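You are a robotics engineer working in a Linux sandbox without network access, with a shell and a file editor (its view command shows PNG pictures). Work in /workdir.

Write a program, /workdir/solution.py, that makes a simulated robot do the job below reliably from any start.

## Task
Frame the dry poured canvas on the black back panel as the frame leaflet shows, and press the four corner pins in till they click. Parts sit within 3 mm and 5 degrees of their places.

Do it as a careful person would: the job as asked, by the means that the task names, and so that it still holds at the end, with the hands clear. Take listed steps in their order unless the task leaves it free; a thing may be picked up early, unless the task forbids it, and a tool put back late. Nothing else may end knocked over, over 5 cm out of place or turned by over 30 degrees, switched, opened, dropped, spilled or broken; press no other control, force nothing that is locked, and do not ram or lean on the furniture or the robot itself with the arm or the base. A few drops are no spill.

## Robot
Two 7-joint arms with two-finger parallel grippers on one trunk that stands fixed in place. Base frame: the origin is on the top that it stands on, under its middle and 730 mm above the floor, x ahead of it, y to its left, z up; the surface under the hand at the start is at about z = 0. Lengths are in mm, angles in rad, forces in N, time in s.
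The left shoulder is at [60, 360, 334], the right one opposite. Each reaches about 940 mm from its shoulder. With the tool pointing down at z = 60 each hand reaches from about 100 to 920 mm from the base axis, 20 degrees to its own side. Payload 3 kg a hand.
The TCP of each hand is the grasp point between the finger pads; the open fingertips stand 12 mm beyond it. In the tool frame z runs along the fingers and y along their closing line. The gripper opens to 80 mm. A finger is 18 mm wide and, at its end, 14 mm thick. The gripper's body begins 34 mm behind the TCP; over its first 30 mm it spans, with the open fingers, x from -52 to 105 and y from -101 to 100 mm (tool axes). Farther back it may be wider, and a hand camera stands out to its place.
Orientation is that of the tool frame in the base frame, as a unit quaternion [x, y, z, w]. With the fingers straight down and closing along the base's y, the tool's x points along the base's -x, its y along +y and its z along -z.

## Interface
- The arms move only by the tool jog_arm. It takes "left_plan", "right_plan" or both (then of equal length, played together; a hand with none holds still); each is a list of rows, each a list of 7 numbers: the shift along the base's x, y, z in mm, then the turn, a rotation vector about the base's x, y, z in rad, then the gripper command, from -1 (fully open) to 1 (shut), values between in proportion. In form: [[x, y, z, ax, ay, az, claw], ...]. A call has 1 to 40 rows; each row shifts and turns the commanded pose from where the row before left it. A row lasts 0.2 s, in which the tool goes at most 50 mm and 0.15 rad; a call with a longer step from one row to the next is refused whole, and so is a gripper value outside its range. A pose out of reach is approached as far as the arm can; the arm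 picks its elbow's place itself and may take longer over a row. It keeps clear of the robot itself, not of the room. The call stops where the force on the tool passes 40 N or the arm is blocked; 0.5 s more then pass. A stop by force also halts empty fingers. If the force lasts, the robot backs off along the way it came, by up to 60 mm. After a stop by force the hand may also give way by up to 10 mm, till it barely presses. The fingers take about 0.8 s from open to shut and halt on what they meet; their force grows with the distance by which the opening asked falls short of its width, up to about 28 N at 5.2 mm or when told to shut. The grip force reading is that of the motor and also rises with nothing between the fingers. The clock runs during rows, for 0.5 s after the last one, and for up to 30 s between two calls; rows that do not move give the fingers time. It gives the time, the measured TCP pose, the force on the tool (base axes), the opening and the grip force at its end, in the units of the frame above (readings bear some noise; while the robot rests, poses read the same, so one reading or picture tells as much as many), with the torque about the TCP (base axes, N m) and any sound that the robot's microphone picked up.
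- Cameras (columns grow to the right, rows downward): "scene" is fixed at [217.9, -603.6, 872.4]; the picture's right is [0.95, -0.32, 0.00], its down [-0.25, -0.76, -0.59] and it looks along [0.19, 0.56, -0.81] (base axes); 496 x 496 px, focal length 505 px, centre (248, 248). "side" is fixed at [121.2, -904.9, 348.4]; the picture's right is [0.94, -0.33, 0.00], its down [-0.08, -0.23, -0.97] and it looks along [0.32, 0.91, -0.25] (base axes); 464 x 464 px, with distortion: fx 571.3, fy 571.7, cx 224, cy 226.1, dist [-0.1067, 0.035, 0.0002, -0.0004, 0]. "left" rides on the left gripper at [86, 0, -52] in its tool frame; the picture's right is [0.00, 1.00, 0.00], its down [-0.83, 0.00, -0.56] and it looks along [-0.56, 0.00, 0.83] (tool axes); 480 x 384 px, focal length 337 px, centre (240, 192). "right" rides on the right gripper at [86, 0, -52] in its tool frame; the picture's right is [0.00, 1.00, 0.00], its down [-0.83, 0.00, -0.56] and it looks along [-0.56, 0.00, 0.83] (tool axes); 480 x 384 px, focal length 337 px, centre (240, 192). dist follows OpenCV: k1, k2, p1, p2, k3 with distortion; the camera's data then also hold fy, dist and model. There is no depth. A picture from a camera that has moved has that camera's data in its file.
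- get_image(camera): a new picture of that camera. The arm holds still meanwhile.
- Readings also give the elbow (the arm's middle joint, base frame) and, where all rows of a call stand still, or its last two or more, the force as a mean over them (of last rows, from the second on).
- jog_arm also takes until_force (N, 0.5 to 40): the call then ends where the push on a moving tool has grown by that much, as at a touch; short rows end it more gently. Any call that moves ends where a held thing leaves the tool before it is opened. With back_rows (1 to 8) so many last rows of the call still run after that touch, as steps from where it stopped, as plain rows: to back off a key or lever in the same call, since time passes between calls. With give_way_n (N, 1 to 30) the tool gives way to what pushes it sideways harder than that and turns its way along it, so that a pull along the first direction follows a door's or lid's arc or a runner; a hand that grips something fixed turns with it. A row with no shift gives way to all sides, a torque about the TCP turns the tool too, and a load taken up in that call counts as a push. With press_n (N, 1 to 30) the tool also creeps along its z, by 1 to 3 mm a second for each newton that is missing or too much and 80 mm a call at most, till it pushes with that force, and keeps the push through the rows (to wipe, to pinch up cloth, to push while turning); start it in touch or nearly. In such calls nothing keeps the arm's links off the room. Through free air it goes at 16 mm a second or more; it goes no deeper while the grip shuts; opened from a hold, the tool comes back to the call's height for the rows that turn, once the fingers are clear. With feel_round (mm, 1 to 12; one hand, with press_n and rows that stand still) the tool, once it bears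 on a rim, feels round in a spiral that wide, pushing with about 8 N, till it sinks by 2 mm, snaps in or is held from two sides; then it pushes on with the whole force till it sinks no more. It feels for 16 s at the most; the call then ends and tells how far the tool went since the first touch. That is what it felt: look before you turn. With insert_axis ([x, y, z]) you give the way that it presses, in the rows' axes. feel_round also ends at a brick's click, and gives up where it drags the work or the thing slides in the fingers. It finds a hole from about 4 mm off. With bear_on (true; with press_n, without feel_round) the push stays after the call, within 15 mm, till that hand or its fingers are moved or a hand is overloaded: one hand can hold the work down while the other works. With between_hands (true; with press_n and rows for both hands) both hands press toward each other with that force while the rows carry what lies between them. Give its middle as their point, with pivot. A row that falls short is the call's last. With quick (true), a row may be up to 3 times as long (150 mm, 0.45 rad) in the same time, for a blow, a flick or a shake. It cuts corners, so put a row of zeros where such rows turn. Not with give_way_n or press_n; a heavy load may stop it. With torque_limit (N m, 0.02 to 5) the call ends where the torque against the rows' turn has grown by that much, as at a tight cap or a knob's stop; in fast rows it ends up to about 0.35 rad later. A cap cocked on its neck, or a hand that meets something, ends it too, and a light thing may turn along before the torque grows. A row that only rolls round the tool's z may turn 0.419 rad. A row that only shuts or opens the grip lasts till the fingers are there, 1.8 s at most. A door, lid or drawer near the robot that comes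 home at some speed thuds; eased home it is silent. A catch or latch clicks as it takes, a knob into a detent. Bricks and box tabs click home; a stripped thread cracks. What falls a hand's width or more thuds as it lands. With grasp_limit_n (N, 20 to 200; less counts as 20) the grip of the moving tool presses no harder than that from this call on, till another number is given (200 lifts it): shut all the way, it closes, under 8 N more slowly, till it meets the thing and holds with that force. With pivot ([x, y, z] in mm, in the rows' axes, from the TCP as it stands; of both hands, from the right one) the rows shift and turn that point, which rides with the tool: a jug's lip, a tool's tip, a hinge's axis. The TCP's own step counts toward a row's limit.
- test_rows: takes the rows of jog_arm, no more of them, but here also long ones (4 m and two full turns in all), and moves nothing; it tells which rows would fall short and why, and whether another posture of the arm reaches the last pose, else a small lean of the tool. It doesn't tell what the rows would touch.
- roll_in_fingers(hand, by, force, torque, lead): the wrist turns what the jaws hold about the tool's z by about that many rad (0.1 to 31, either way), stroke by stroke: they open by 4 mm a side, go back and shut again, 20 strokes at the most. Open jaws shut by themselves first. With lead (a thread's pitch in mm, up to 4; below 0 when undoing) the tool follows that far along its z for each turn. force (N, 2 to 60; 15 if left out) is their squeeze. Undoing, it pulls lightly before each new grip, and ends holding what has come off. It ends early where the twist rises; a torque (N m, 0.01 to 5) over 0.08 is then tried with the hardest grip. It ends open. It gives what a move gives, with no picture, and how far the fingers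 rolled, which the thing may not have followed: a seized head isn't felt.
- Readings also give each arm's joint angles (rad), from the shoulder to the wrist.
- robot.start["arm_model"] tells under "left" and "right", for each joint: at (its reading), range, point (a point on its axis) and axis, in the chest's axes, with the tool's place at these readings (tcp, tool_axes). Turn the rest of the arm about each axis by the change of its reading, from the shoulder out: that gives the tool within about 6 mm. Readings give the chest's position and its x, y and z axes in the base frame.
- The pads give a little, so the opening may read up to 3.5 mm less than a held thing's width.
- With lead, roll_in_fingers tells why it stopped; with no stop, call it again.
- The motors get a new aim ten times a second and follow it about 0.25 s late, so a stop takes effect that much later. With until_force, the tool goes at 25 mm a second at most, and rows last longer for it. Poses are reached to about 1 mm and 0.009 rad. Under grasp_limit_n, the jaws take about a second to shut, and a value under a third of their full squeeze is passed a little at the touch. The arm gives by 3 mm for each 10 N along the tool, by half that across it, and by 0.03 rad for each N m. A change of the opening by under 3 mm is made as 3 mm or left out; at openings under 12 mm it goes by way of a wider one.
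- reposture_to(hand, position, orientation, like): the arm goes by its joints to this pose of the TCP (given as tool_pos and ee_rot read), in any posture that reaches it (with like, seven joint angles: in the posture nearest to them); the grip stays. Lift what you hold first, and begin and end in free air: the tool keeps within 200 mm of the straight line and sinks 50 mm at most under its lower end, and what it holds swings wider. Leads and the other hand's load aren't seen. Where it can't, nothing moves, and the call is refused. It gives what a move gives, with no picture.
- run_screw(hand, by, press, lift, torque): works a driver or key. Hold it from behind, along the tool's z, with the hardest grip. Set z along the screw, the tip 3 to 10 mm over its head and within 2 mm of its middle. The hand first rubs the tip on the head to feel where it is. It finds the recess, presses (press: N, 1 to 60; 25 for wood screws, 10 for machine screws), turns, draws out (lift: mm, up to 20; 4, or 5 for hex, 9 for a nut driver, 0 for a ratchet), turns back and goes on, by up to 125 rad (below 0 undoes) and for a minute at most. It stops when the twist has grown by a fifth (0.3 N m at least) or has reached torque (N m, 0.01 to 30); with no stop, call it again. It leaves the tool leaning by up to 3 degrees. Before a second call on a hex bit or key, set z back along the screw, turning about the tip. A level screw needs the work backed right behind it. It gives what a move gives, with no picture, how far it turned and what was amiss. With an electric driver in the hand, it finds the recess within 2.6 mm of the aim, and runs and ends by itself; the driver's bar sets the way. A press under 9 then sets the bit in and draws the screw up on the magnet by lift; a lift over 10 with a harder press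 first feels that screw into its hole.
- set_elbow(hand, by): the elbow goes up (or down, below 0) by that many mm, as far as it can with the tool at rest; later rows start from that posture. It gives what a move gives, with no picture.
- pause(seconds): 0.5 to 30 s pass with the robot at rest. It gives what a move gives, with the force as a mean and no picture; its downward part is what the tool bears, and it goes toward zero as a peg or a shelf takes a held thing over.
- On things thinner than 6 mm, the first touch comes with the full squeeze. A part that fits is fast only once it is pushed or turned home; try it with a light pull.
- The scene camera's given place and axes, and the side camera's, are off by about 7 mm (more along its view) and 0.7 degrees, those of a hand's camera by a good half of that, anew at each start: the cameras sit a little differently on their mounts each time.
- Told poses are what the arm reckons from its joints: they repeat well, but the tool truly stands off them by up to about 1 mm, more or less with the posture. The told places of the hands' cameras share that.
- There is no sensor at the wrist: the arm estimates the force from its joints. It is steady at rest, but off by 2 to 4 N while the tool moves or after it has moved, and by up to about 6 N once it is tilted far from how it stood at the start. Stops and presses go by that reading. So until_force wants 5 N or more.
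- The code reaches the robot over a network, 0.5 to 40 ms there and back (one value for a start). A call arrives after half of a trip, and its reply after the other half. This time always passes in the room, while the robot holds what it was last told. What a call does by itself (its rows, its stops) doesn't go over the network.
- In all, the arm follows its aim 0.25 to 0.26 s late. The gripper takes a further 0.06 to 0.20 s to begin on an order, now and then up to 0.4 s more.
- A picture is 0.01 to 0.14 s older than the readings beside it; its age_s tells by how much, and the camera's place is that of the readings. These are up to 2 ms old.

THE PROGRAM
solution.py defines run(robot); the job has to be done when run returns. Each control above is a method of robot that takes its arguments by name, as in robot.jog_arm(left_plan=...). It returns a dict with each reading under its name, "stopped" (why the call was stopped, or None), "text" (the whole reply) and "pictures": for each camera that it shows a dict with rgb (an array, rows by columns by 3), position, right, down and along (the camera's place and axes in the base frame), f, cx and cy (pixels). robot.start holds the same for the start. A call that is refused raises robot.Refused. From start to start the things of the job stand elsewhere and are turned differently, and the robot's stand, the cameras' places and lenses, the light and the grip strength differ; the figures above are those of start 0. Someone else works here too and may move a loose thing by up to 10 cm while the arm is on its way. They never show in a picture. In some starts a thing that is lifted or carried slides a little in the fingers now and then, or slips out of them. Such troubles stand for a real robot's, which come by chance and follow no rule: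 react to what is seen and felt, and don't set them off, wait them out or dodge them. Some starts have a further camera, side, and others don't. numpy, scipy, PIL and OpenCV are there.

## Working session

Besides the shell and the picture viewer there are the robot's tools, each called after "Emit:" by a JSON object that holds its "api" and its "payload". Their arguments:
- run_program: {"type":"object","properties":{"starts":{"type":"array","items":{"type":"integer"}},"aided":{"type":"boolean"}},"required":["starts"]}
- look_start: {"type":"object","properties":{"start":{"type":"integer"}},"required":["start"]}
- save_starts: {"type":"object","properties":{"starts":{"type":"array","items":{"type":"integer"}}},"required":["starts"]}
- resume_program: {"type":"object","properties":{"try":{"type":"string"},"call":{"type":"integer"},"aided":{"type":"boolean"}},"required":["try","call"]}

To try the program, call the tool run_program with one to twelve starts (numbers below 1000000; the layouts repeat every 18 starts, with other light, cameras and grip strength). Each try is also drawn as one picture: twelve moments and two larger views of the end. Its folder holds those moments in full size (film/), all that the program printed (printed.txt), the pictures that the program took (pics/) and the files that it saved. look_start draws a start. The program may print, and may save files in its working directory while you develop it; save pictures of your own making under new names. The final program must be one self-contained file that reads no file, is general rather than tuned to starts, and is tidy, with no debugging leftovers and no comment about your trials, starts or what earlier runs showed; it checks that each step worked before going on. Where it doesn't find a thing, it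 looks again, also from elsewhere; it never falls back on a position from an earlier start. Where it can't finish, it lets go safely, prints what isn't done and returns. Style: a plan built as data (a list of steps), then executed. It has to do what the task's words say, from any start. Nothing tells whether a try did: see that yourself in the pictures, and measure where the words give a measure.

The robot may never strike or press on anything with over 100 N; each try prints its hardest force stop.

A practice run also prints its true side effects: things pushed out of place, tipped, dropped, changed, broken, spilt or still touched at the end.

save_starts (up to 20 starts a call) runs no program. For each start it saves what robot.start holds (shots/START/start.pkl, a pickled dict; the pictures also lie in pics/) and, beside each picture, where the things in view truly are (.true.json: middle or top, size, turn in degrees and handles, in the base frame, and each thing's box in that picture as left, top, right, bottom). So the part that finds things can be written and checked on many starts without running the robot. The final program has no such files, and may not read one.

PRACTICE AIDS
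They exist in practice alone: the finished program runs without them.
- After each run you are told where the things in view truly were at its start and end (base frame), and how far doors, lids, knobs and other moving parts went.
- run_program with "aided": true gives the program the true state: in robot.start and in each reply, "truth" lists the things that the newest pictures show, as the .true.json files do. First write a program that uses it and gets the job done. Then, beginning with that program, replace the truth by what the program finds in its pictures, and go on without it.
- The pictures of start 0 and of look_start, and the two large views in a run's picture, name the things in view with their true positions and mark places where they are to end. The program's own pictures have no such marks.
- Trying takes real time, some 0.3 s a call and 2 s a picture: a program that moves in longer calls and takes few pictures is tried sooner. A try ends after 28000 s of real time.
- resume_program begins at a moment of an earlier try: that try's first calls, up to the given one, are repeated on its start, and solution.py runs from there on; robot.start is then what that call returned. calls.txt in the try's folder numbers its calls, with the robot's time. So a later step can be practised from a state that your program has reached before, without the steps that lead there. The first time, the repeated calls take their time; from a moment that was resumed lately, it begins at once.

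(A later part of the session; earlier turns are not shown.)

```bash
cd /workdir && cat src/c_model.py src/d_find.py
```

```text
# ---------------------------------------------------------------------------------------------
# The kit, the bench and the gripper. A part's frame lies in its middle. The bench's frame lies
# on the table under the middle of the back panel, with the pin holder towards -y.
# ---------------------------------------------------------------------------------------------

BOARD_TOP, PANEL_TOP, CANVAS_TOP, FRAME_TOP = 12.0, 21.0, 54.0, 55.0
PEG_HEIGHT = 9.0
BOTH = (-1, 1)


def make_spacer():
    spacer = Shape("spacer", [box((-74, 74), (-10, 10), (-12.5, 3.5)),
                              box((-49, 49), (-10, 10), (3.5, 12.5))], white)
    half = [(74, -12.5), (74, 3.5), (49, 3.5), (49, 9.5), (46, 12.5)]
    return spacer.add_prism(half + [(-x, z) for x, z in half[::-1]], 9.7)


def make_rail(name, side):
    """A rail whose tongues are its lower half (side -1) or its upper half (side 1)."""
    rail = Shape(name, [box((-100, 100), (-10, 10), (0, 17 * side)),
                        box((-79.5, 79.5), (-10, 10), (0, -17 * side))], brown)
    half = [(79.5, -17 * side), (79.5, 0), (100, 0), (100, 17 * side)][::side]
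    rail.rings = [(np.array([90.0 * s, 0, max(0, 17 * side)]), 3.6, 1) for s in BOTH]
    return rail.add_prism(half + [(-x, z) for x, z in half[::-1]], 10)


TIP, HEAD = -24.5 * UP, 20 * UP


def make_pin():
    pin = Shape("pin", [box((-7.5, 7.5), (-7.5, 7.5), (15.5, 24.5)), box((-3, 3), (-3, 3), (-24.5, 15.5))],
                brass, long_axis=2, rounding=2.3)
    pin.lathes = [(np.zeros(3), [(0, -24.5), (1.5, -24.5), (3, -21.5), (3, 15.5), (7.4, 15.5), (7.4, 23.3),
                                 (6.2, 24.5), (0, 24.5)])]
    pin.core = np.array([(0, 0, z) for z in range(-20, 15, 3)]
                        + [(x, y, 20) for x, y in lattice((3.5, 3.5), 3.5)], float)
    pin.skin = np.concatenate([r * circle(12)[0] + z * UP for r, z in
                               [(7.5, 24), (7.5, 15.5), (1.5, -24.5), *((3, z) for z in range(-21, 15, 4))]])
    return pin


def make_canvas():
    """The canvas, whose rounded edges make it look a little smaller than it is."""
    canvas = Shape("canvas", [box((-75, 75), (-75, 75), (-8.5, 8.5))], painted, rounding=3.2)
    return canvas.add_blocks([box((-74.7, 74.7), (-74.7, 74.7), (-8, 5.7))])


PEGS = [(a * x, b * y) for x, y in ((40, 30), (90, 40), (40, 90)) for a in BOTH for b in BOTH]
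CORNERS = [(90 * a, 90 * b) for a in BOTH for b in BOTH]


def make_slab():
    slab = [box((-100, 100), (-100, 100), (BOARD_TOP, PANEL_TOP))]
    return Shape("back panel", slab).add_blocks(slab)


def make_panel():
    panel = make_slab()
    peg = [(0, 0), (3.8, 0), (3.8, 6), (2.7, 9), (0, 9)]
    panel.lathes = [(np.array([x, y, PANEL_TOP]), peg) for x, y in PEGS]
    panel.rings = [(np.array([x, y, PANEL_TOP]), 3.5, 1) for x, y in CORNERS]
    return panel


LEAN = turn("y", -60)


def make_leaflet():
    """The leaning sheet with its three darkest drawings, in a frame at the middle of its foot."""
    leaflet = Shape("leaflet", [box((6, 308), (-210, 210), (-6, -0.5), LEAN),
                                box((152, 200), (-210, 210), (0, 265))], black, long_axis=1)
    drawings = [[(28, -196.5), (117.5, -196.5), (117.5, -106.5), (28, -106.5)],
                [(189.5, 195), (225, 161.5), (204, 105), (168, 138)],
                [(76.5, -7), (110, -41), (91, -96), (81, -96), (46, -62.5), (67, -7)]]
    drawings = [apply(LEAN, np.c_[corners, np.zeros(len(corners))]) for corners in drawings]
    for corners in drawings:
        for start, end in zip(corners, np.roll(corners, -1, 0)):
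            leaflet.add_edge(start, end - start, LEAN[:3, 2], LEAN[:3, 2], 5)
    leaflet.core = np.concatenate([c + share * (c.mean(0) - c) for c in drawings for share in (0.15, 0.6)])
    return leaflet


SPACER, PIN, CANVAS, LEAFLET = make_spacer(), make_pin(), make_canvas(), make_leaflet()
SLAB, PANEL = make_slab(), make_panel()
RAILS = LOWER_RAIL, UPPER_RAIL = make_rail("lower rail", -1), make_rail("upper rail", 1)

HOLDER = box((-87.5, 87.5), (-168, -147.6), (BOARD_TOP, 55))
BOARD = Shape("board", [box((-145, 145), (-380, 380), (0, BOARD_TOP)), HOLDER])
BOARD.add_blocks(BOARD.boxes, 8)
STOPS = [box((-40, 40), (100.2, 110.4), (BOARD_TOP, 19), turn("z", a)) for a in (0, 90, 180, 270)]
RESTS = [box((-14, 134), (y - 5, y + 5), (BOARD_TOP, 42)) for y in (-245, -314)]
FIXTURES = BOARD.boxes + PANEL.boxes + STOPS + RESTS
PEG_BOXES = [box((x - 4, x + 4), (y - 4, y + 4), (PANEL_TOP, 30)) for x, y in PEGS]
SOCKETS = [shift(x, -158, 39.5) for x in (-75, -25, 25, 75)] + [shift(x, y, 48) for x, y in CORNERS]
LAUNDRY = [box((-129, 101), (-610, -420), (0, 43)), box((-132, 182), (398, 642), (0, 51)),
           box((-95, 145), (430, 625), (0, 70)), box((-95, 145), (490, 625), (0, 120))]
WALLS = [box((-500, 600), (645, 900), (0, 2000)), box((392, 700), (-1000, 900), (0, 2000))]
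BEYOND_BOARD = [box((0, 308), (-500, 500), (-6, 0), shift(150) @ LEAN), box((300, 450), (-500, 500), (0, 265))]

# The robot's own stand: the mast in the base frame, and an arm's column from under its shoulder.
MAST = [box((-22, 22), (-22, 22), (0, 900)), box((-110, 76), (-32, 28), (0, 110)), box((-50, 50), (-50, 50), (0, 45))]
COLUMN = [box((-63, 63), (-26, 26), (0, 400), turn("z", a)) for a in range(0, 180, 45)]
COLUMN += [box((-150, 0), (-95, 95), (0, 20)), box((-150, 0), (-68, 68), (0, 130))]
# Round a column's foot, a ball of this radius and height has to stay free.
BALL_RADIUS, BALL_HEIGHT = 100.0, 80.0

# Where the leaflet puts each kind of part, in the bench's frame.
SEATS = {
    SPACER: [shift(40 * s, 0, 33.5) @ turn("z", 90) for s in BOTH],
    CANVAS: [shift(0, 0, 45.5)],
    LOWER_RAIL: [turn("z", a) @ shift(0, -90, 38) for a in (90, 270)],
    UPPER_RAIL: [turn("z", a) @ shift(0, -90, 38) for a in (0, 180)],
    PIN: [shift(x, y, 39.5) for x, y in CORNERS],
}

DOWN = turn("y", 180)
FINGERTIP, FULL_OPENING = 12.0, 80.0
CAMERA_PLACE, CAMERA_LEAN = np.array([86.0, 0, -52]), 34.2
HAND_BOXES = [box((-23, 23), (-104, 104), (-60, -31)), box((-34, 34), (-104, 104), (-110, -60)),
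              box((-56, -31), (-20, 20), (-86, -42)),
              box((-17, 17), (-17, 17), (-15, 15), shift(89.7, 0, -65.8) @ turn("y", 52)),
              box((25, 85), (-10, 10), (-98, -68)), box((-47, 47), (-47, 47), (-275, -108)),
              box((0, 75), (0, 75), (-150, -105))]


def finger_boxes(inside, outside):
    """The room that the fingers pass through between two openings."""
    return [b for s in BOTH for b in (
        box((-9, 9), (s * inside / 2, s * (outside / 2 + 14)), (-6, FINGERTIP)),
        box((-10.5, 10.5), (s * (inside / 2 + 3), s * (outside / 2 + 20)), (-14, -6)),
        box((-10.5, 10.5), (s * (inside / 2 + 6), s * (outside / 2 + 26)), (-34, -14)))]


def finger_blinds(T, opening):
    """What the fingers hide from their hand's camera."""
    return [box((-12, 12), (s * (opening / 2 - 1), s * (opening / 2 + 28)), (-40, 14), T) for s in BOTH]


# ---------------------------------------------------------------------------------------------
# Finding things in pictures.
# ---------------------------------------------------------------------------------------------

class Lens:
    """How a hand's camera sits off its told pose, and the tints it gives the wooden board."""

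    def __init__(self):
        self.error, self.board_tints = np.eye(4), np.zeros(2)


class Part:
    def __init__(self, shape, T):
        self.shape, self.T, self.seated, self.looks = shape, T, False, 0

    @property
    def place(self):
        return self.T[:3, 3]

    @property
    def boxes(self):
        return placed(self.T, self.shape.boxes)


LEVEL = (20, 20, 0, 0, 0, 5)
FREE = (8, 8, 8, 12, 12, 12)
SEARCHED = np.array([(-310, 270), (-480, 480)])
SPOTS = lattice((*np.ptp(SEARCHED, axis=1) / 2, 0), 15) + (*SEARCHED.mean(1), 0)


def within(point, ranges):
    return ((ranges[:, 0] < point) & (point < ranges[:, 1])).all()


def find_panel(view):
    """The bench's frame, roughly, or None if the picture does not show the back panel."""
    guesses = [(PANEL, shift(*T[:2, 3]) @ turn("z", (heading(T[:3, 0]) + 45) % 90 - 45))
               for T in rectangles([view], black, (200, 200), PANEL_TOP, 3, 3)]
    if guesses:
        score, T, _ = best_fit(guesses, [view], (20, 20, 5, 1, 1, 5))
        if score > 0.45:
            return shift(*T[:2, 3]) @ turn("z", heading(T[:3, 0]))
    return None


def calibrate(views, bench):
    """Finds the panel's pose and the cameras' mounting errors together, from views of the panel.
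    Gives the bench's frame and how well the worst view bears it out."""
    lenses = list(dict.fromkeys(view.lens for view in views))
    spreads = [(40, 40, 40, 6, 6, 6)] * len(lenses) + [(1e3, 1e3, 0, 0, 0, 100)]
    prior = np.diag(np.concatenate([stiffness(spread) for spread in spreads]))
    for reach in (30, 24, 18, 14, 10, 7, 5, 4, 3, 2, 2, 1.5):
        normal, pull = prior * (reach / 2) ** 2, np.zeros(len(prior))
        for view in views:
            at, slope, misfit, weight, *_ = view.edge_equations(
                SLAB if reach > 6 else PANEL, bench, reach, placed(bench, STOPS))
            rows, k = np.zeros((len(at), len(prior))), 6 * lenses.index(view.lens)
            rows[:, k:k + 6], rows[:, -6:] = -motion_rows(at, slope, view.camera), motion_rows(at, slope, bench)
            normal += rows.T * weight @ rows
            pull += rows.T @ (weight * misfit)
        steps = np.linalg.solve(normal, pull).reshape(-1, 6)
        for lens, step in zip(lenses, steps):
            lens.error = lens.error @ twist(step)
        bench = bench @ twist(steps[-1])
    wood = apply(bench, [(x, y, BOARD_TOP) for x in (-135, -120, 120, 135) for y in range(-100, 101, 10)])
    for lens in lenses:
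        colours = [sampled(view.smooth, view.project(wood)[None])[0][view.shows(wood)]
                   for view in views if view.lens is lens]
        lens.board_tints = np.median(tints(np.concatenate(colours)), 0)
    return bench, min(fit(PANEL, bench, [view], (1, 1, 0, 0, 0, 0.3), placed(bench, STOPS), (2, 1.5))[0]
                      for view in views)


def find_leaflet(views, bench):
    """The leaflet's pose beyond the board, or None."""
    guesses = sorted((bench @ shift(x, y) for x in range(145, 260, 6) for y in range(-160, 161, 7)),
                     key=lambda T: -math.prod(colour_share(LEAFLET, T, views)))
    score, T, _ = best_fit([(LEAFLET, T) for T in guesses[:8]], views, LEVEL)
    return T if score > 0.4 else None


def at_height(points, eye, z):
    """The points at heights z that look from the eye like these."""
    return eye + (points - eye) * ((z - eye[2]) / (points[..., 2] - eye[2]))[..., None]


TILTS = np.array([turn("y", pitch) @ turn("x", lean) for lean in (0, 13, -13) for pitch in range(-42, 43, 3)])


def lying(shape, stance, top, eye, floor):
    """The poses in which a shape in a stance may rest on the floor, if it looks from the eye like
    the rectangle at top."""
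    points = apply(stance, shape.skin[::2])
    length, rise = np.ptp(points[:, 0]), points[:, 2].max() * (shape is not PIN)
    clouds, rests = clouds_at(TILTS, points - apply(stance, shape.core).mean(0)), {}
    for z, aside in itertools.product(range(5, 86, 10), (0, -5, 5)):
        frame = shift(*at_height(apply(top, (0, aside, 0)), eye, z + rise)[:2]) @ pose(top[:3, :3])
        (room,) = floor.headroom(apply(frame, clouds), -3)
        if abs(room.max() + z) < 9:
            tilt = TILTS[room.argmax()]
            rests.setdefault((round(room.max() / 6), *np.rint(tilt[2, :2] * 7)), (-room.max(), tilt))
    ends = np.outer(BOTH, (length / 2, 0, 0))
    for z, tilt in rests.values():
        a, b = at_height(apply(top, ends), eye, z + rise + apply(tilt, ends)[:, 2])
        yield shift(*(a + b) / 2 - rise * UP) @ turn("z", heading(b - a)) @ tilt @ stance


def guesses_for(shapes, top, eye, floor):
    """The ways in which things of like-coloured shapes may lie, as (shape, pose)."""
    stances = [(shape, np.eye(4)) for shape in shapes]
    if shapes[0] is PIN:
        stances = [(PIN, turn("z", yaw) @ turn("y", 90)) for yaw in (0, 180)]
    elif shapes[0] is not CANVAS:
        stances += [(shapes[0], turn("x", roll)) for roll in (90, -90)]
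    for shape, stance in stances:
        uneven = shape is LOWER_RAIL or stance[1, 2] != 0 and shape is not PIN
        for T in lying(shape, stance, top, eye, floor):
            yield from ((shape, T @ shift(x)) for x in ((-18, 0, 18) if uneven else (0,)))


def overlap(a, b):
    """How much of the one part's core lies within the other part."""
    return inside(apply(a.T, a.shape.core), b.boxes, 2).mean()


def settled(guesses, views, boxes, floor):
    """The best fit of the guesses, also tried farther along its length, as (score, part)."""
    _, T, shape = best_fit(guesses, views, FREE, boxes, floor=floor)
    along = 0.5 * np.eye(3)[shape.long_axis] * math.sqrt(shape.size[shape.long_axis])
    guesses = [(shape, T @ shift(*k * along)) for k in range(-3, 4)]
    if shape is PIN:
        guesses += [(PIN, T @ turn("y", 180))]
    score, T, _ = best_fit(guesses, views, FREE, boxes, (5, 3), floor)
    return score, Part(shape, upright(shape, T))


def upright(shape, T):
    """The same pose of a pin, spun so that its y axis is level and its x axis points down."""
    if shape is not PIN or abs(T[2, 2]) > 0.999:
        return T
    across = unit(np.cross(UP, T[:3, 2]))
    return pose(np.c_[np.cross(across, T[:3, 2]), across, T[:3, 2]], T[:3, 3])


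def likenesses(shape, count, views, blinds):
    """Yields rectangles that look like a shape from above, each with a view that shows it."""
    size, z, cell = ((46, 6), 15, 1) if shape is PIN else (shape.size[:2], 58 if shape is CANVAS else 7 + shape.size[2], 2)
    if shape is not PIN:
        for top in rectangles(views, shape.colour, size, z, cell, 2 * count + 3, blinds):
            yield top, min(views, key=lambda view: np.linalg.norm(view.eye - top[:3, 3]))
    ranked = [[(top, view) for top in rectangles([view], shape.colour, size, z, cell, count + 3, blinds)] for view in views]
    yield from filter(None, itertools.chain(*itertools.zip_longest(*ranked)))


def sighted(shapes, count, views, bench, backdrop, floor, known):
    """Up to count things in the views that look like these like-coloured shapes and are not among
    the known parts or in the backdrop, as (score, part) pairs, best first."""
    shape, found = shapes[0], []
    boxes = backdrop + placed(bench, FIXTURES) + [b for part in known for b in part.boxes]
    blinds = backdrop + [b for part in known if part.shape.colour is shape.colour for b in part.boxes]
    if shape is PIN:
        standing = [fit(PIN, bench @ socket, views, (1, 1, 1, 1, 1, 0), boxes) for socket in SOCKETS]
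        found = distinct([(score, Part(PIN, T)) for score, T in standing], known)
    for top, view in likenesses(shape, count, views, blinds):
        sure = [part for score, part in found if score > 0.68]
        if len(sure) >= count:
            break
        spine = apply(top, np.outer(np.linspace(-0.4, 0.4, 7), (shape.size[shape.long_axis], 0, 0)))
        if (within(apply(inverse(bench), top[:3, 3])[:2], SEARCHED)
                and hidden(view.eye, spine, blinds + [b for part in sure for b in part.boxes], 3).mean() < 0.5):
            near = sorted(views, key=lambda v: np.linalg.norm(v.eye - top[:3, 3]))
            near = [v for v in near if v.shows(spine).sum() > 2][:3]
            guesses = list(guesses_for(shapes, top, view.eye, floor))
            if near and guesses:
                found = distinct([*found, settled(guesses, near, boxes, floor)], known)
    return found[:count]


def distinct(found, known):
    """The best of those (score, part) pairs that claim the same place."""
    kept = []
    for score, part in sorted(found, key=lambda f: -f[0]):
        if score > 0.3 and not any(overlap(part, other) > 0.25 for other in [*known, *(p for _, p in kept)]):
            kept.append((score, part))
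    return kept
```

```bash
cd /workdir && cat src/e_arm.py src/f_room.py
```

```text
# ---------------------------------------------------------------------------------------------
# The arms.
# ---------------------------------------------------------------------------------------------

class Trouble(Exception):
    """Something did not go as planned."""


class Blocked(Trouble):
    """An arm cannot go the way that it was told to."""


class Stuck(Exception):
    """There is no use in trying again."""


class Chain:
    """An arm's joints: where a posture puts them, and which upright posture gives a tool pose."""

    def __init__(self, model, chest):
        self.points, self.axes = np.array(model["point"]) + chest, unit(np.array(model["axis"]))
        self.at, self.sense = np.array(model["at"]), model["axis"][0][2]
        self.low, self.high = np.array(model["range"]).T + [[0.09], [-0.09]]
        self.tool = pose(np.array(model["tool_axes"]).T, np.add(model["tcp"], chest))
        self.shoulder = self.points[0]

    def forward(self, angles):
        """The tool's poses, the joints' points and their axes for many postures."""
        R, place = np.tile(np.eye(3), (len(angles), 1, 1)), np.zeros((len(angles), 3))
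        points, axes = [], []
        for point, axis, angle in zip(self.points, self.axes, (angles - self.at).T[..., None, None]):
            points.append(R @ point + place)
            axes.append(R @ axis)
            K = np.cross(np.eye(3), axis)
            R = R @ (np.eye(3) + np.sin(angle) * K + (1 - np.cos(angle)) * (K @ K))
            place = points[-1] - R @ point
        return poses_of(R, place) @ self.tool, np.stack(points, 1), np.stack(axes, 1)

    def upright_guesses(self, poses):
        away = poses[:, :3, 3] - 200 * poses[:, :3, 2] - self.shoulder
        angles = np.tile([0, 0.3, 0, 2.2, 0, 0.7, 0], (len(poses), 1))
        angles[:, 0] = self.sense * np.arctan2(away[:, 1], away[:, 0])
        middle = (self.low[6] + self.high[6]) / 2
        roll = angles[:, 0] - self.sense * tool_yaws(poses)
        angles[:, 6] = middle + np.radians(wrapped(np.degrees(roll - middle)))
        return angles

    def solve(self, poses, like=None):
        """Postures for many tool poses, with the elbow up or like a given one, and which of them
        reach their pose."""
        angles = self.upright_guesses(poses) if like is None else like + np.zeros((len(poses), 7))
        first, keep = angles.copy(), np.array([0, 0, 25.0, 0, 0, 0, 0])
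        for _ in range(24):
            tools, points, axes = self.forward(angles)
            spin = Rotation.from_matrix(poses[:, :3, :3] @ tools[:, :3, :3].transpose(0, 2, 1)).as_rotvec()
            error = np.c_[poses[:, :3, 3] - tools[:, :3, 3], 200 * spin]
            slopes = np.concatenate([np.cross(axes, tools[:, None, :3, 3] - points), 200 * axes], 2)
            excess = angles - np.clip(angles, self.low, self.high)
            bound = 1e6 * (excess != 0)
            normal = slopes @ slopes.transpose(0, 2, 1) + (bound + keep + 30)[:, None] * np.eye(7)
            pull = slopes @ error[..., None] - (bound * excess + keep * (angles - first))[..., None]
            step = np.linalg.solve(normal, pull)[..., 0]
            angles += step / np.maximum(abs(step).max(1, keepdims=True) / 0.35, 1)
        plain = abs(angles - first)[:, [2, 4]] < np.c_[np.full(len(poses), 0.4), 0.7 + 2 * angles[:, 5].clip(0, 0.7)]
        return angles, plain.all(1) & (abs(error).max(1) < 0.7) & (abs(excess).max(1) < 0.01)

    def posture(self, T):
        """The upright posture for one pose, found by way of a pose near it if need be."""
        nearby, reached = self.solve(np.array([shift(x, 0, z) @ T for x, z in ((0, 0), (0, -25), (0, -50), (40, 0))]))
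        return self.solve(T[None], nearby[reached.argmax()])[0][0]


def poses_of(rotations, places):
    T = np.tile(np.eye(4), (len(rotations), 1, 1))
    T[:, :3, :3], T[:, :3, 3] = rotations, places
    return T


def tool_yaws(poses):
    """How far tool poses are turned about the vertical once their lean is taken out (rad)."""
    along = poses[:, :3, 2]
    lean = unit(np.cross(-UP, along)) * np.arccos(np.clip(-along[:, 2:], -1, 1))
    back = -Rotation.from_rotvec(-lean).apply(np.array(poses[:, :3, 0]))
    return np.arctan2(back[:, 1], back[:, 0])


def tool_pose(place, yaw=0.0, pitch=0.0):
    """At yaw 0 the camera is on the robot's side of the fingers; pitch leans the hand off it."""
    return shift(*place) @ turn("z", yaw) @ turn("y", pitch) @ DOWN


def looking_at(target, distance, yaw, pitch):
    """The tool pose that has the target in the middle of its camera's picture."""
    T = tool_pose(target, yaw, pitch)
    return T @ shift(*-CAMERA_PLACE - distance * turn("y", -CAMERA_LEAN)[:3, 2])


class Arm:
    """One arm with its gripper and camera. Aim is the pose it was last told to hold, goal the one it
    last travelled to, and shunned are the goals at which something went wrong."""

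    def __init__(self, robot, readings, name, side):
        self.robot, self.readings, self.name, self.side = robot, readings, name, side
        self.chain = Chain(readings["arm_model"][name], np.array(readings["chest position"]))
        self.rest = tool_pose((480, 400 * side, 600))
        self.lens, self.aim, self.gap = Lens(), self.T, FULL_OPENING
        self.load, self.hold = None, None
        self.goal, self.shunned = self.aim, []

    def reading(self, key):
        return np.array(self.readings[f"{self.name}_{key}"], float)

    @property
    def T(self):
        return pose(Rotation.from_quat(self.reading("ee_rot")).as_matrix(), self.reading("tool_pos"))

    @property
    def opening(self):
        return float(self.reading("gripper_width"))

    @property
    def boxes(self):
        """The room that the arm and its hand take up."""
        _, (points,), (axes,) = self.chain.forward(self.reading("joint angles")[None])
        shoulder, elbow, wrist = points[[1, 3, 4]]
        links = [beam(shoulder, elbow, 65), beam(elbow, wrist, 70), beam(*wrist + 55 * np.outer(BOTH, axes[5]), 58)]
        return links + placed(self.T, HAND_BOXES + finger_boxes(self.opening, self.opening))

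    @property
    def parked(self):
        return np.linalg.norm(step_between(self.aim, self.rest)) < 10

    def look(self):
        picture = self.robot.get_image(camera=self.name)["pictures"][self.name]
        return View(picture, self.lens, finger_blinds(self.T, self.opening))

    def move(self, *poses, speed=35, **options):
        return drive({self: poses}, speed, **options)

    def touch(self, goal, force, speed=2):
        """Moves towards the goal till something pushes back. Tells whether something did."""
        return self.move(goal, speed=speed, until_force=force)

    def set_gap(self, gap):
        self.gap = gap
        self.move(*[self.aim] * 3, exact=False)

    def verdict(self, *poses):
        """What the robot says of going through these poses."""
        return self.robot.test_rows(**{f"{self.name}_plan": rows_through({self: poses}, 150, 0.6)[self]})["text"]

    def reaches(self, goal):
        """Whether the robot has a posture for this pose."""
        text = self.verdict(goal)
        return "fall short" not in text or "another posture" in text

    def swing(self, poses, angles):
        """Goes by its joints to the last of the poses, in the posture nearest to these angles, or
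        else through all of them by rows."""
        place, rotation = poses[-1][:3, 3], Rotation.from_matrix(poses[-1][:3, :3])
        try:
            reply = self.robot.reposture_to(hand=self.name, position=place.tolist(), like=angles.tolist(),
                                            orientation=rotation.as_quat().tolist())
        except self.robot.Refused:
            poses = poses[::-2][::-1]
            if "fall short" in self.verdict(*poses):
                raise Blocked(f"the {self.name} arm finds no way") from None
            self.move(*poses, speed=15)
            return
        self.readings.update(reply)
        self.aim = self.T
        if reply["stopped"]:
            raise Trouble(f"the {self.name} arm stopped short ({reply['stopped']})")

    def pass_to(self, goal, angles):
        """Goes to a pose and its posture: by rows if it is close by, else in swings of the joints."""
        postures = postures_between(self.reading("joint angles"), angles)
        change = abs(angles - postures[0])
        if math.dist(goal[:3, 3], self.aim[:3, 3]) > 55 or change.max() > 0.5:
            poses = np.concatenate([self.chain.forward(postures[:-1])[0], [goal]])
            stops = np.linspace(0, len(poses) - 1, 2 + int(change[:6].max() / 0.9)).astype(int)
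            for i, k in zip(stops, stops[1:]):
                self.swing(poses[i + 1:k + 1], postures[k])
        self.move(goal, speed=15 if self.load else 35)


def postures_between(first, last):
    return np.linspace(first, last, 5 + int(abs(last - first).max() / 0.08))


MOST_ROWS = 40


def rows_through(paths, speed, spin=0.13):
    """Rows that take each arm through its poses, in step, at so many mm and rad a row."""
    rows, last = {arm: [] for arm in paths}, [arm.aim for arm in paths]
    for poses in zip(*paths.values()):
        steps = np.array([step_between(A, B) for A, B in zip(last, poses)])
        count = int((np.linalg.norm(steps.reshape(-1, 2, 3), axis=2) / (speed, spin)).max()) + 1
        for arm, step in zip(paths, steps):
            rows[arm] += [[*(step / count).tolist(), 1 - 2 * arm.gap / FULL_OPENING]] * count
        last = poses
    return rows


def as_far_as(start, rows, place):
    """The pose on the way of some rows that is nearest to a place."""
    steps = np.repeat(np.array(rows)[:, :6] / 10, 10, 0)
    return min(itertools.accumulate(steps, stepped, initial=start), key=lambda T: math.dist(T[:3, 3], place))


def drive(paths, speed, exact=True, **options):
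    """Takes one arm or both through their poses. Tells whether a touch that was asked for ended
    the move; any other stop is trouble, and so is falling short of an exact move."""
    rows, first = rows_through(paths, speed, min(0.13, 0.01 * max(speed, 1.5))), next(iter(paths))
    for k in range(0, len(rows[first]), MOST_ROWS):
        try:
            reply = first.robot.jog_arm(**{f"{arm.name}_plan": rows[arm][k:k + MOST_ROWS] for arm in paths}, **options)
        except first.robot.Refused as refusal:
            raise Trouble(f"a move was refused ({refusal})") from refusal
        first.readings.update(reply)
        if reply["stopped"]:
            break
    touched = "as much as was asked" in (reply["stopped"] or "")
    misses = {arm: step_between(poses[-1], arm.T) for arm, poses in paths.items()}
    short = exact and any(np.linalg.norm(miss[:3]) > 8 or np.linalg.norm(miss[3:]) > 0.08 for miss in misses.values())
    for arm, miss in misses.items():
        if touched:
            arm.aim = as_far_as(arm.aim, rows[arm], arm.T[:3, 3])
        elif reply["stopped"] or short or "press_n" in options:
            arm.aim = arm.T
        else:
            free = not options and np.linalg.norm(miss[:3]) < 1.5 and arm.gap > 0
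            arm.aim = stepped(paths[arm][-1], 0.2 * free * miss)
    if not touched and (reply["stopped"] or short):
        why = reply["stopped"] or "out of reach"
        raise (Trouble if reply["stopped"] and "blocked" not in why else Blocked)(f"the {first.name} arm stopped short ({why})")
    return touched


# ---------------------------------------------------------------------------------------------
# Keeping clear of things.
# ---------------------------------------------------------------------------------------------

class Relief:
    """The height of whatever stands on the table, on a grid of 1 mm."""

    CORNER, CELLS = np.array([-100, -750]), np.array([850, 1550])

    def __init__(self, boxes, under=None):
        self.heights = under.heights.copy() if under else np.zeros(self.CELLS, np.float32)
        self.wider = {0: self.heights}
        for B, half in boxes:
            reach = abs(B[:2, :3]) @ half
            (x0, y0), (x1, y1) = self.cells(B[:2, 3] - reach), self.cells(B[:2, 3] + reach) + 1
            x, y = np.ogrid[x0:x1, y0:y1]
            x, y = x + (self.CORNER[0] - B[0, 3]), y + (self.CORNER[1] - B[1, 3])
            top, bottom = np.inf, -np.inf
            for (a, b, c), h in zip(B[:3, :3].T, half):
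                c = math.copysign(max(abs(c), 1e-6), c)
                middle = -(a * x + b * y) / c
                top, bottom = np.minimum(top, middle + h / abs(c)), np.maximum(bottom, middle - h / abs(c))
            window = self.heights[x0:x1, y0:y1]
            window[:] = np.maximum(window, np.where(top >= bottom, top + B[2, 3], 0))

    def cells(self, points):
        return np.clip(np.rint(points[..., :2] - self.CORNER), 0, self.CELLS - 1).astype(np.intp)

    def widened(self, margin):
        """The heights with everything made wider by the margin (below 0: narrower)."""
        if margin not in self.wider:
            step = min(margin, 4)
            disc = np.hypot(*np.ogrid[-abs(step):abs(step) + 1, -abs(step):abs(step) + 1]) <= abs(step) + 0.3
            spread = cv2.dilate if margin > 0 else cv2.erode
            self.wider[margin] = spread(self.widened(margin - step), disc.astype(np.uint8))
        return self.wider[margin]

    def under(self, points, margin=0):
        return self.widened(margin)[tuple(np.moveaxis(self.cells(points), -1, 0))]

    def headroom(self, clouds, *margins):
        """How far each cloud of points stays above everything, widened by each of the margins."""
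        cells = self.cells(clouds)
        cells = cells[..., 0] * self.CELLS[1] + cells[..., 1]
        return [(clouds[..., 2] - self.widened(margin).ravel()[cells]).min(-1) for margin in margins]


def clouds_at(poses, points):
    return points @ poses[:, :3, :3].transpose(0, 2, 1) + poses[:, None, :3, 3]


HAND_SKIN = skin(HAND_BOXES, 14)
OPEN_HAND_SKIN, SLIM_HAND_SKIN = (np.concatenate([HAND_SKIN, skin(finger_boxes(0, gap), 12)]) for gap in (FULL_OPENING, 45))
UNDERSIDE = np.concatenate([[-UP], circle(8)[0], unit(circle(8)[0] - UP)])


def link_clouds(chain, angles):
    """Points under the wrist and the forearm in many postures."""
    _, points, axes = chain.forward(angles)
    wrist, forearm, across = points[:, 4], points[:, 3] - points[:, 4], axes[:, 5]
    centres = [wrist + 60 * s * across for s in (-1, 0, 1)] + [wrist + k * forearm for k in (0.5, 0.8, 1)]
    centres += [wrist + 0.25 * forearm + 45 * s * across for s in BOTH]
    return (np.stack(centres, 1)[:, :, None] + 58 * UNDERSIDE).reshape(len(angles), -1, 3)


def tightness(relief, clouds, least, comfortable):
    """What it costs to be so near to things, given two (sideways, downward) margins in mm."""
    near, far = relief.headroom(clouds, least[0], comfortable[0])
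    return np.where(near < least[1], np.inf, ramp(near, comfortable[1], least[1]) + ramp(far, least[1], -2))


def off_columns(clouds, arm, sides=BOTH):
    """How far clouds of points stay out of the room that has to be free round an arm's own column
    (side 1) and the other one (side -1), and over the table under it."""
    away = np.min([np.linalg.norm(clouds[..., :2] - arm.chain.shoulder[:2] * (1, s), axis=2) for s in sides], 0)
    return (away - np.where(clouds[..., 2] < 2 * BALL_HEIGHT + 5, BALL_RADIUS - 3, 75)).min(1)


def posture_cost(arm, poses, angles, relief):
    """What it costs the arm to hold these poses in these postures; infinite where its links touch."""
    slack = np.minimum(angles - arm.chain.low, arm.chain.high - angles)[:, [3, 5, 6]].min(1)
    links, hand = link_clouds(arm.chain, angles), clouds_at(poses, HAND_SKIN[::3])
    away = np.minimum(off_columns(hand, arm), off_columns(links, arm, [-1]))
    cost = ramp(slack, 0.15, 0) + 1.5 * ramp(away, 28, 0) + tightness(relief, links, (4, 4), (20, 20))
    cost += 2 * ramp(angles[:, 3], 1.2, 0.5) + ramp(-arm.side * poses[:, 1, 3], 0, 500)
    cost += ramp(abs(angles[:, 5]), 0.3, 0.05) + 3 * ramp(np.linalg.norm(links[..., :2], axis=2).min(1), 120, 50)
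    mishaps = sum((abs(poses - T)[:, :3, :3].max((1, 2)) < 0.3) * (abs(poses - T)[:, :2, 3].max(1) < 30)
                  for T in arm.shunned)
    return np.where(away > 0, cost + 1.5 * mishaps ** 2, np.inf)


def reach_cost(arm, poses, relief):
    """The cost of the upright postures for these poses. A folded arm must still be able to lift."""
    angles, reached = arm.chain.solve(poses)
    folded = np.flatnonzero(reached & (angles[:, 3] > 2.75))
    if len(folded):
        reached[folded] = arm.chain.solve(shift(z=50) @ poses[folded], angles[folded])[1]
    return np.where(reached, posture_cost(arm, poses, angles, relief), np.inf)


# A hand leaves a pose and comes to one by way of a rung: a pose so much farther out, farther to the
# arm's own side and higher up.
RUNGS = np.array([(0, 0, 0), (0, 0, 25), (0, 0, 50), (60, 0, 10), (50, 0, 50), (0, 0, 80), (40, 0, 80),
                  (110, 0, 80), (0, 0, 120), (60, 0, 120), (150, 0, 120), (0, 0, 170), (70, 0, 170),
                  (180, 0, 170), (0, 0, 230), (80, 0, 230), (200, 0, 230), (0, 0, 300), (100, 0, 300),
                  (0, 120, 120), (0, 250, 230)])


def room_along(arm, postures, relief, *margins):
    """How far a hand with its load, and how far the arm's links stay above everything, for each of
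    the margins and postures."""
    tools = arm.chain.forward(postures)[0]
    hand = np.array(relief.headroom(clouds_at(tools, OPEN_HAND_SKIN if arm.gap > 45 else SLIM_HAND_SKIN), *margins))
    if arm.load:
        load = clouds_at(tools @ arm.hold, arm.load.shape.skin)
        hand = np.minimum(np.minimum(hand, relief.headroom(load, *margins)), off_columns(load, arm) - 5)
    return np.array([hand, relief.headroom(link_clouds(arm.chain, postures), *margins)])


def ladder(arm, T, angles, relief, refused):
    """The rungs that lead clear of a pose, as (cost, pose, posture)."""
    poses = np.array([shift(x, y * arm.side, z) @ T for x, y, z in RUNGS])
    postures, reached = arm.chain.solve(poses, angles)
    postures[0], reached[0] = angles, True
    costs = RUNGS.sum(1) / 100 + np.minimum(posture_cost(arm, poses, postures, relief), 5)
    costs += 2 * ramp(postures[:, 3], 2.6, 2.9) * ramp(postures[:, 1], -0.2, -0.7)
    costs += sum(6 * (np.linalg.norm(poses[:, :3, 3] - place, axis=1) < 35) for place in refused)
    for k in np.flatnonzero(reached):
        rooms = room_along(arm, postures_between(angles, postures[k]), relief, 2)[:, 0]
        if (rooms.min(1) > np.minimum(rooms[:, 0], 8) - 2).all():
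            yield costs[k], poses[k], postures[k]


def route(arm, goal, relief, refused):
    """The corners of the way to a goal as (pose, posture), not near the refused places if possible.
    An elbow that is too near to something already may move out of there."""
    first, last = arm.reading("joint angles"), arm.chain.posture(goal)
    pairs = itertools.product(ladder(arm, arm.aim, first, relief, refused), ladder(arm, goal, last, relief, refused))
    least, corners = np.inf, None
    for start, end in sorted(pairs, key=lambda pair: pair[0][0] + pair[1][0]):
        if start[0] + end[0] >= least:
            break
        hand, links = room_along(arm, postures_between(start[2], end[2]), relief, 2, 12)
        links[:, np.logical_and.accumulate(links[0] <= 0)] = 1
        near, far = np.minimum(hand, links).min(1)
        cost = start[0] + end[0] + 6 * ramp(far, 18, 0) + 6 * ramp(near, 18, 0)
        if near > 0 and cost < least:
            least, corners = cost, [rung[1:] for rung, T in ((start, arm.aim), (end, goal)) if (rung[1] != T).any()]
    if corners is None:
        raise Trouble(f"the {arm.name} arm has no clear way")
    return corners + [(goal, last)]
```

```bash
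cd /workdir && cat exp/rec.py ev.sh; cat src/a_geometry.py | head -30; ls runs | tail -20
```

```text
import pickle, time, traceback, sys
class Rec:
    """dev only: logs every call, keeps every picture"""
    def __init__(s, robot):
        s.r=robot; s.start=robot.start; s.Refused=robot.Refused; s.st=dict(robot.start); s.views=[]; s.n=0; s.troubles=0; s.hp=None; s.log=open('log.txt','w'); s.t0=time.time()
        global REC; REC=s
    def p(s,*a): print(f'[{s.n}]',*a,file=s.log,flush=True)
    def who(s):
        f=sys._getframe(2); names=[]
        while f and f.f_code.co_name not in('run','real_run'):
            if f.f_code.co_name not in('drive','move','<listcomp>','<lambda>','<genexpr>','<dictcomp>','g','act','persist','assemble','advance','go','travel','look'): names.append(f.f_code.co_name)
            f=f.f_back
        return '/'.join(names[::-1])
    def __getattr__(s,name):
        def call(**k):
            s.n+=1; who=s.who()
            if time.time()-s.t0>globals().get('BUDGET',3000): raise Exception('dev: out of time')
            try: r=getattr(s.r,name)(**k)
            except s.Refused as e: s.n-=1; s.p(name,who,'REFUSED',e,np.round(k.get('position',0)),np.round(k.get('like',0),2)); raise
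            if name=='get_image':
                h=k['camera']; pic=dict(r['pictures'][h]); pic['rgb']=np.asarray(pic['rgb'],np.uint8)
                s.views.append(dict(tag=who,n=s.n,hand=h,pic=pic,state={a:b for a,b in s.st.items() if a not in('text','pictures','truth','arm_model')},truth=r.get('truth')))
                s.p('picture',len(s.views)-1,who,h)
            elif name=='test_rows': s.p('test',who,r['text'][:300].replace('\n',' '))
            else:
                s.st.update(r); hs=[h for h in('left','right') if h+'_plan' in k or k.get('hand')==h]
                snd=['# HEARD '+str(r['heard'])] if 'heard' in r else []
                hp=r.get('hardest press of base, trunk or arm so far')
                if hp!=s.hp: snd.append('# HARDEST %s'%hp); s.hp=hp
                f=lambda v,d=1:' '.join(f'{x:.{d}f}' for x in v)
                s.p(name[:3],who,{a:b for a,b in k.items() if a in('until_force','press_n','feel_round')} or '','t=%.0f'%r['t'],*[f"{h[0].upper()}{len(k.get(h+'_plan',[]))} p({f(r[h+'_tool_pos'])}) F({f(r[h+'_contact_force'])}) w{r[h+'_gripper_width']} q({f(r[h+'_joint angles'],1)}) e({f(r[h+'_elbow'],0)})" for h in hs],*snd,r['stopped'] or '')
            return r
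        return call
    def save(s,**k): pickle.dump(dict(views=s.views,start=s.start,**k),open('out.pkl','wb'))
def note(*a): REC.p('#',*a)
np.set_printoptions(precision=1,suppress=True,linewidth=200)
#!/bin/bash
# ev.sh run from to : events only
W=400 ./lg.sh "$@" | grep -E "^\[[0-9]+\] # (${G:-PICK|FELT|EDGE|NO LAND|LAID|SAYS|DRAG|HANDOVER|sighted})|HARDEST|REFUSED" | sed -E 's/ \((left|right) hand\)://; s/ true-est / te/; s/\] # /] /; s/ (jog|rep) (\S+) .*# HARDEST/ \2 HARDEST/' | cut -c1-${W:-150}
import collections
import contextlib
import itertools
import math

import cv2
import numpy as np
from scipy.linalg import block_diag
from scipy.spatial.transform import Rotation

# ---------------------------------------------------------------------------------------------
# Geometry. Poses are 4 x 4 matrices, lengths are in mm and named angles in degrees.
# ---------------------------------------------------------------------------------------------

UP = np.array([0.0, 0.0, 1.0])


def unit(v):
    return v / np.maximum(np.linalg.norm(v, axis=-1, keepdims=True), 1e-9)


def ramp(x, low, high):
    """0 at low and 1 at high."""
    return np.clip((x - low) / (high - low), 0, 1)


def wrapped(degrees):
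    return (degrees + 180) % 360 - 180


036_start184
036_start186
036_start190
036_start192
036_start194
037_start181
037_start182
037_start183
037_start185
037_start190
037_start192
038_start181
039_start185
040_start360
040_start367
040_start371
040_start375
040_start376
040_start377
041_start196
```

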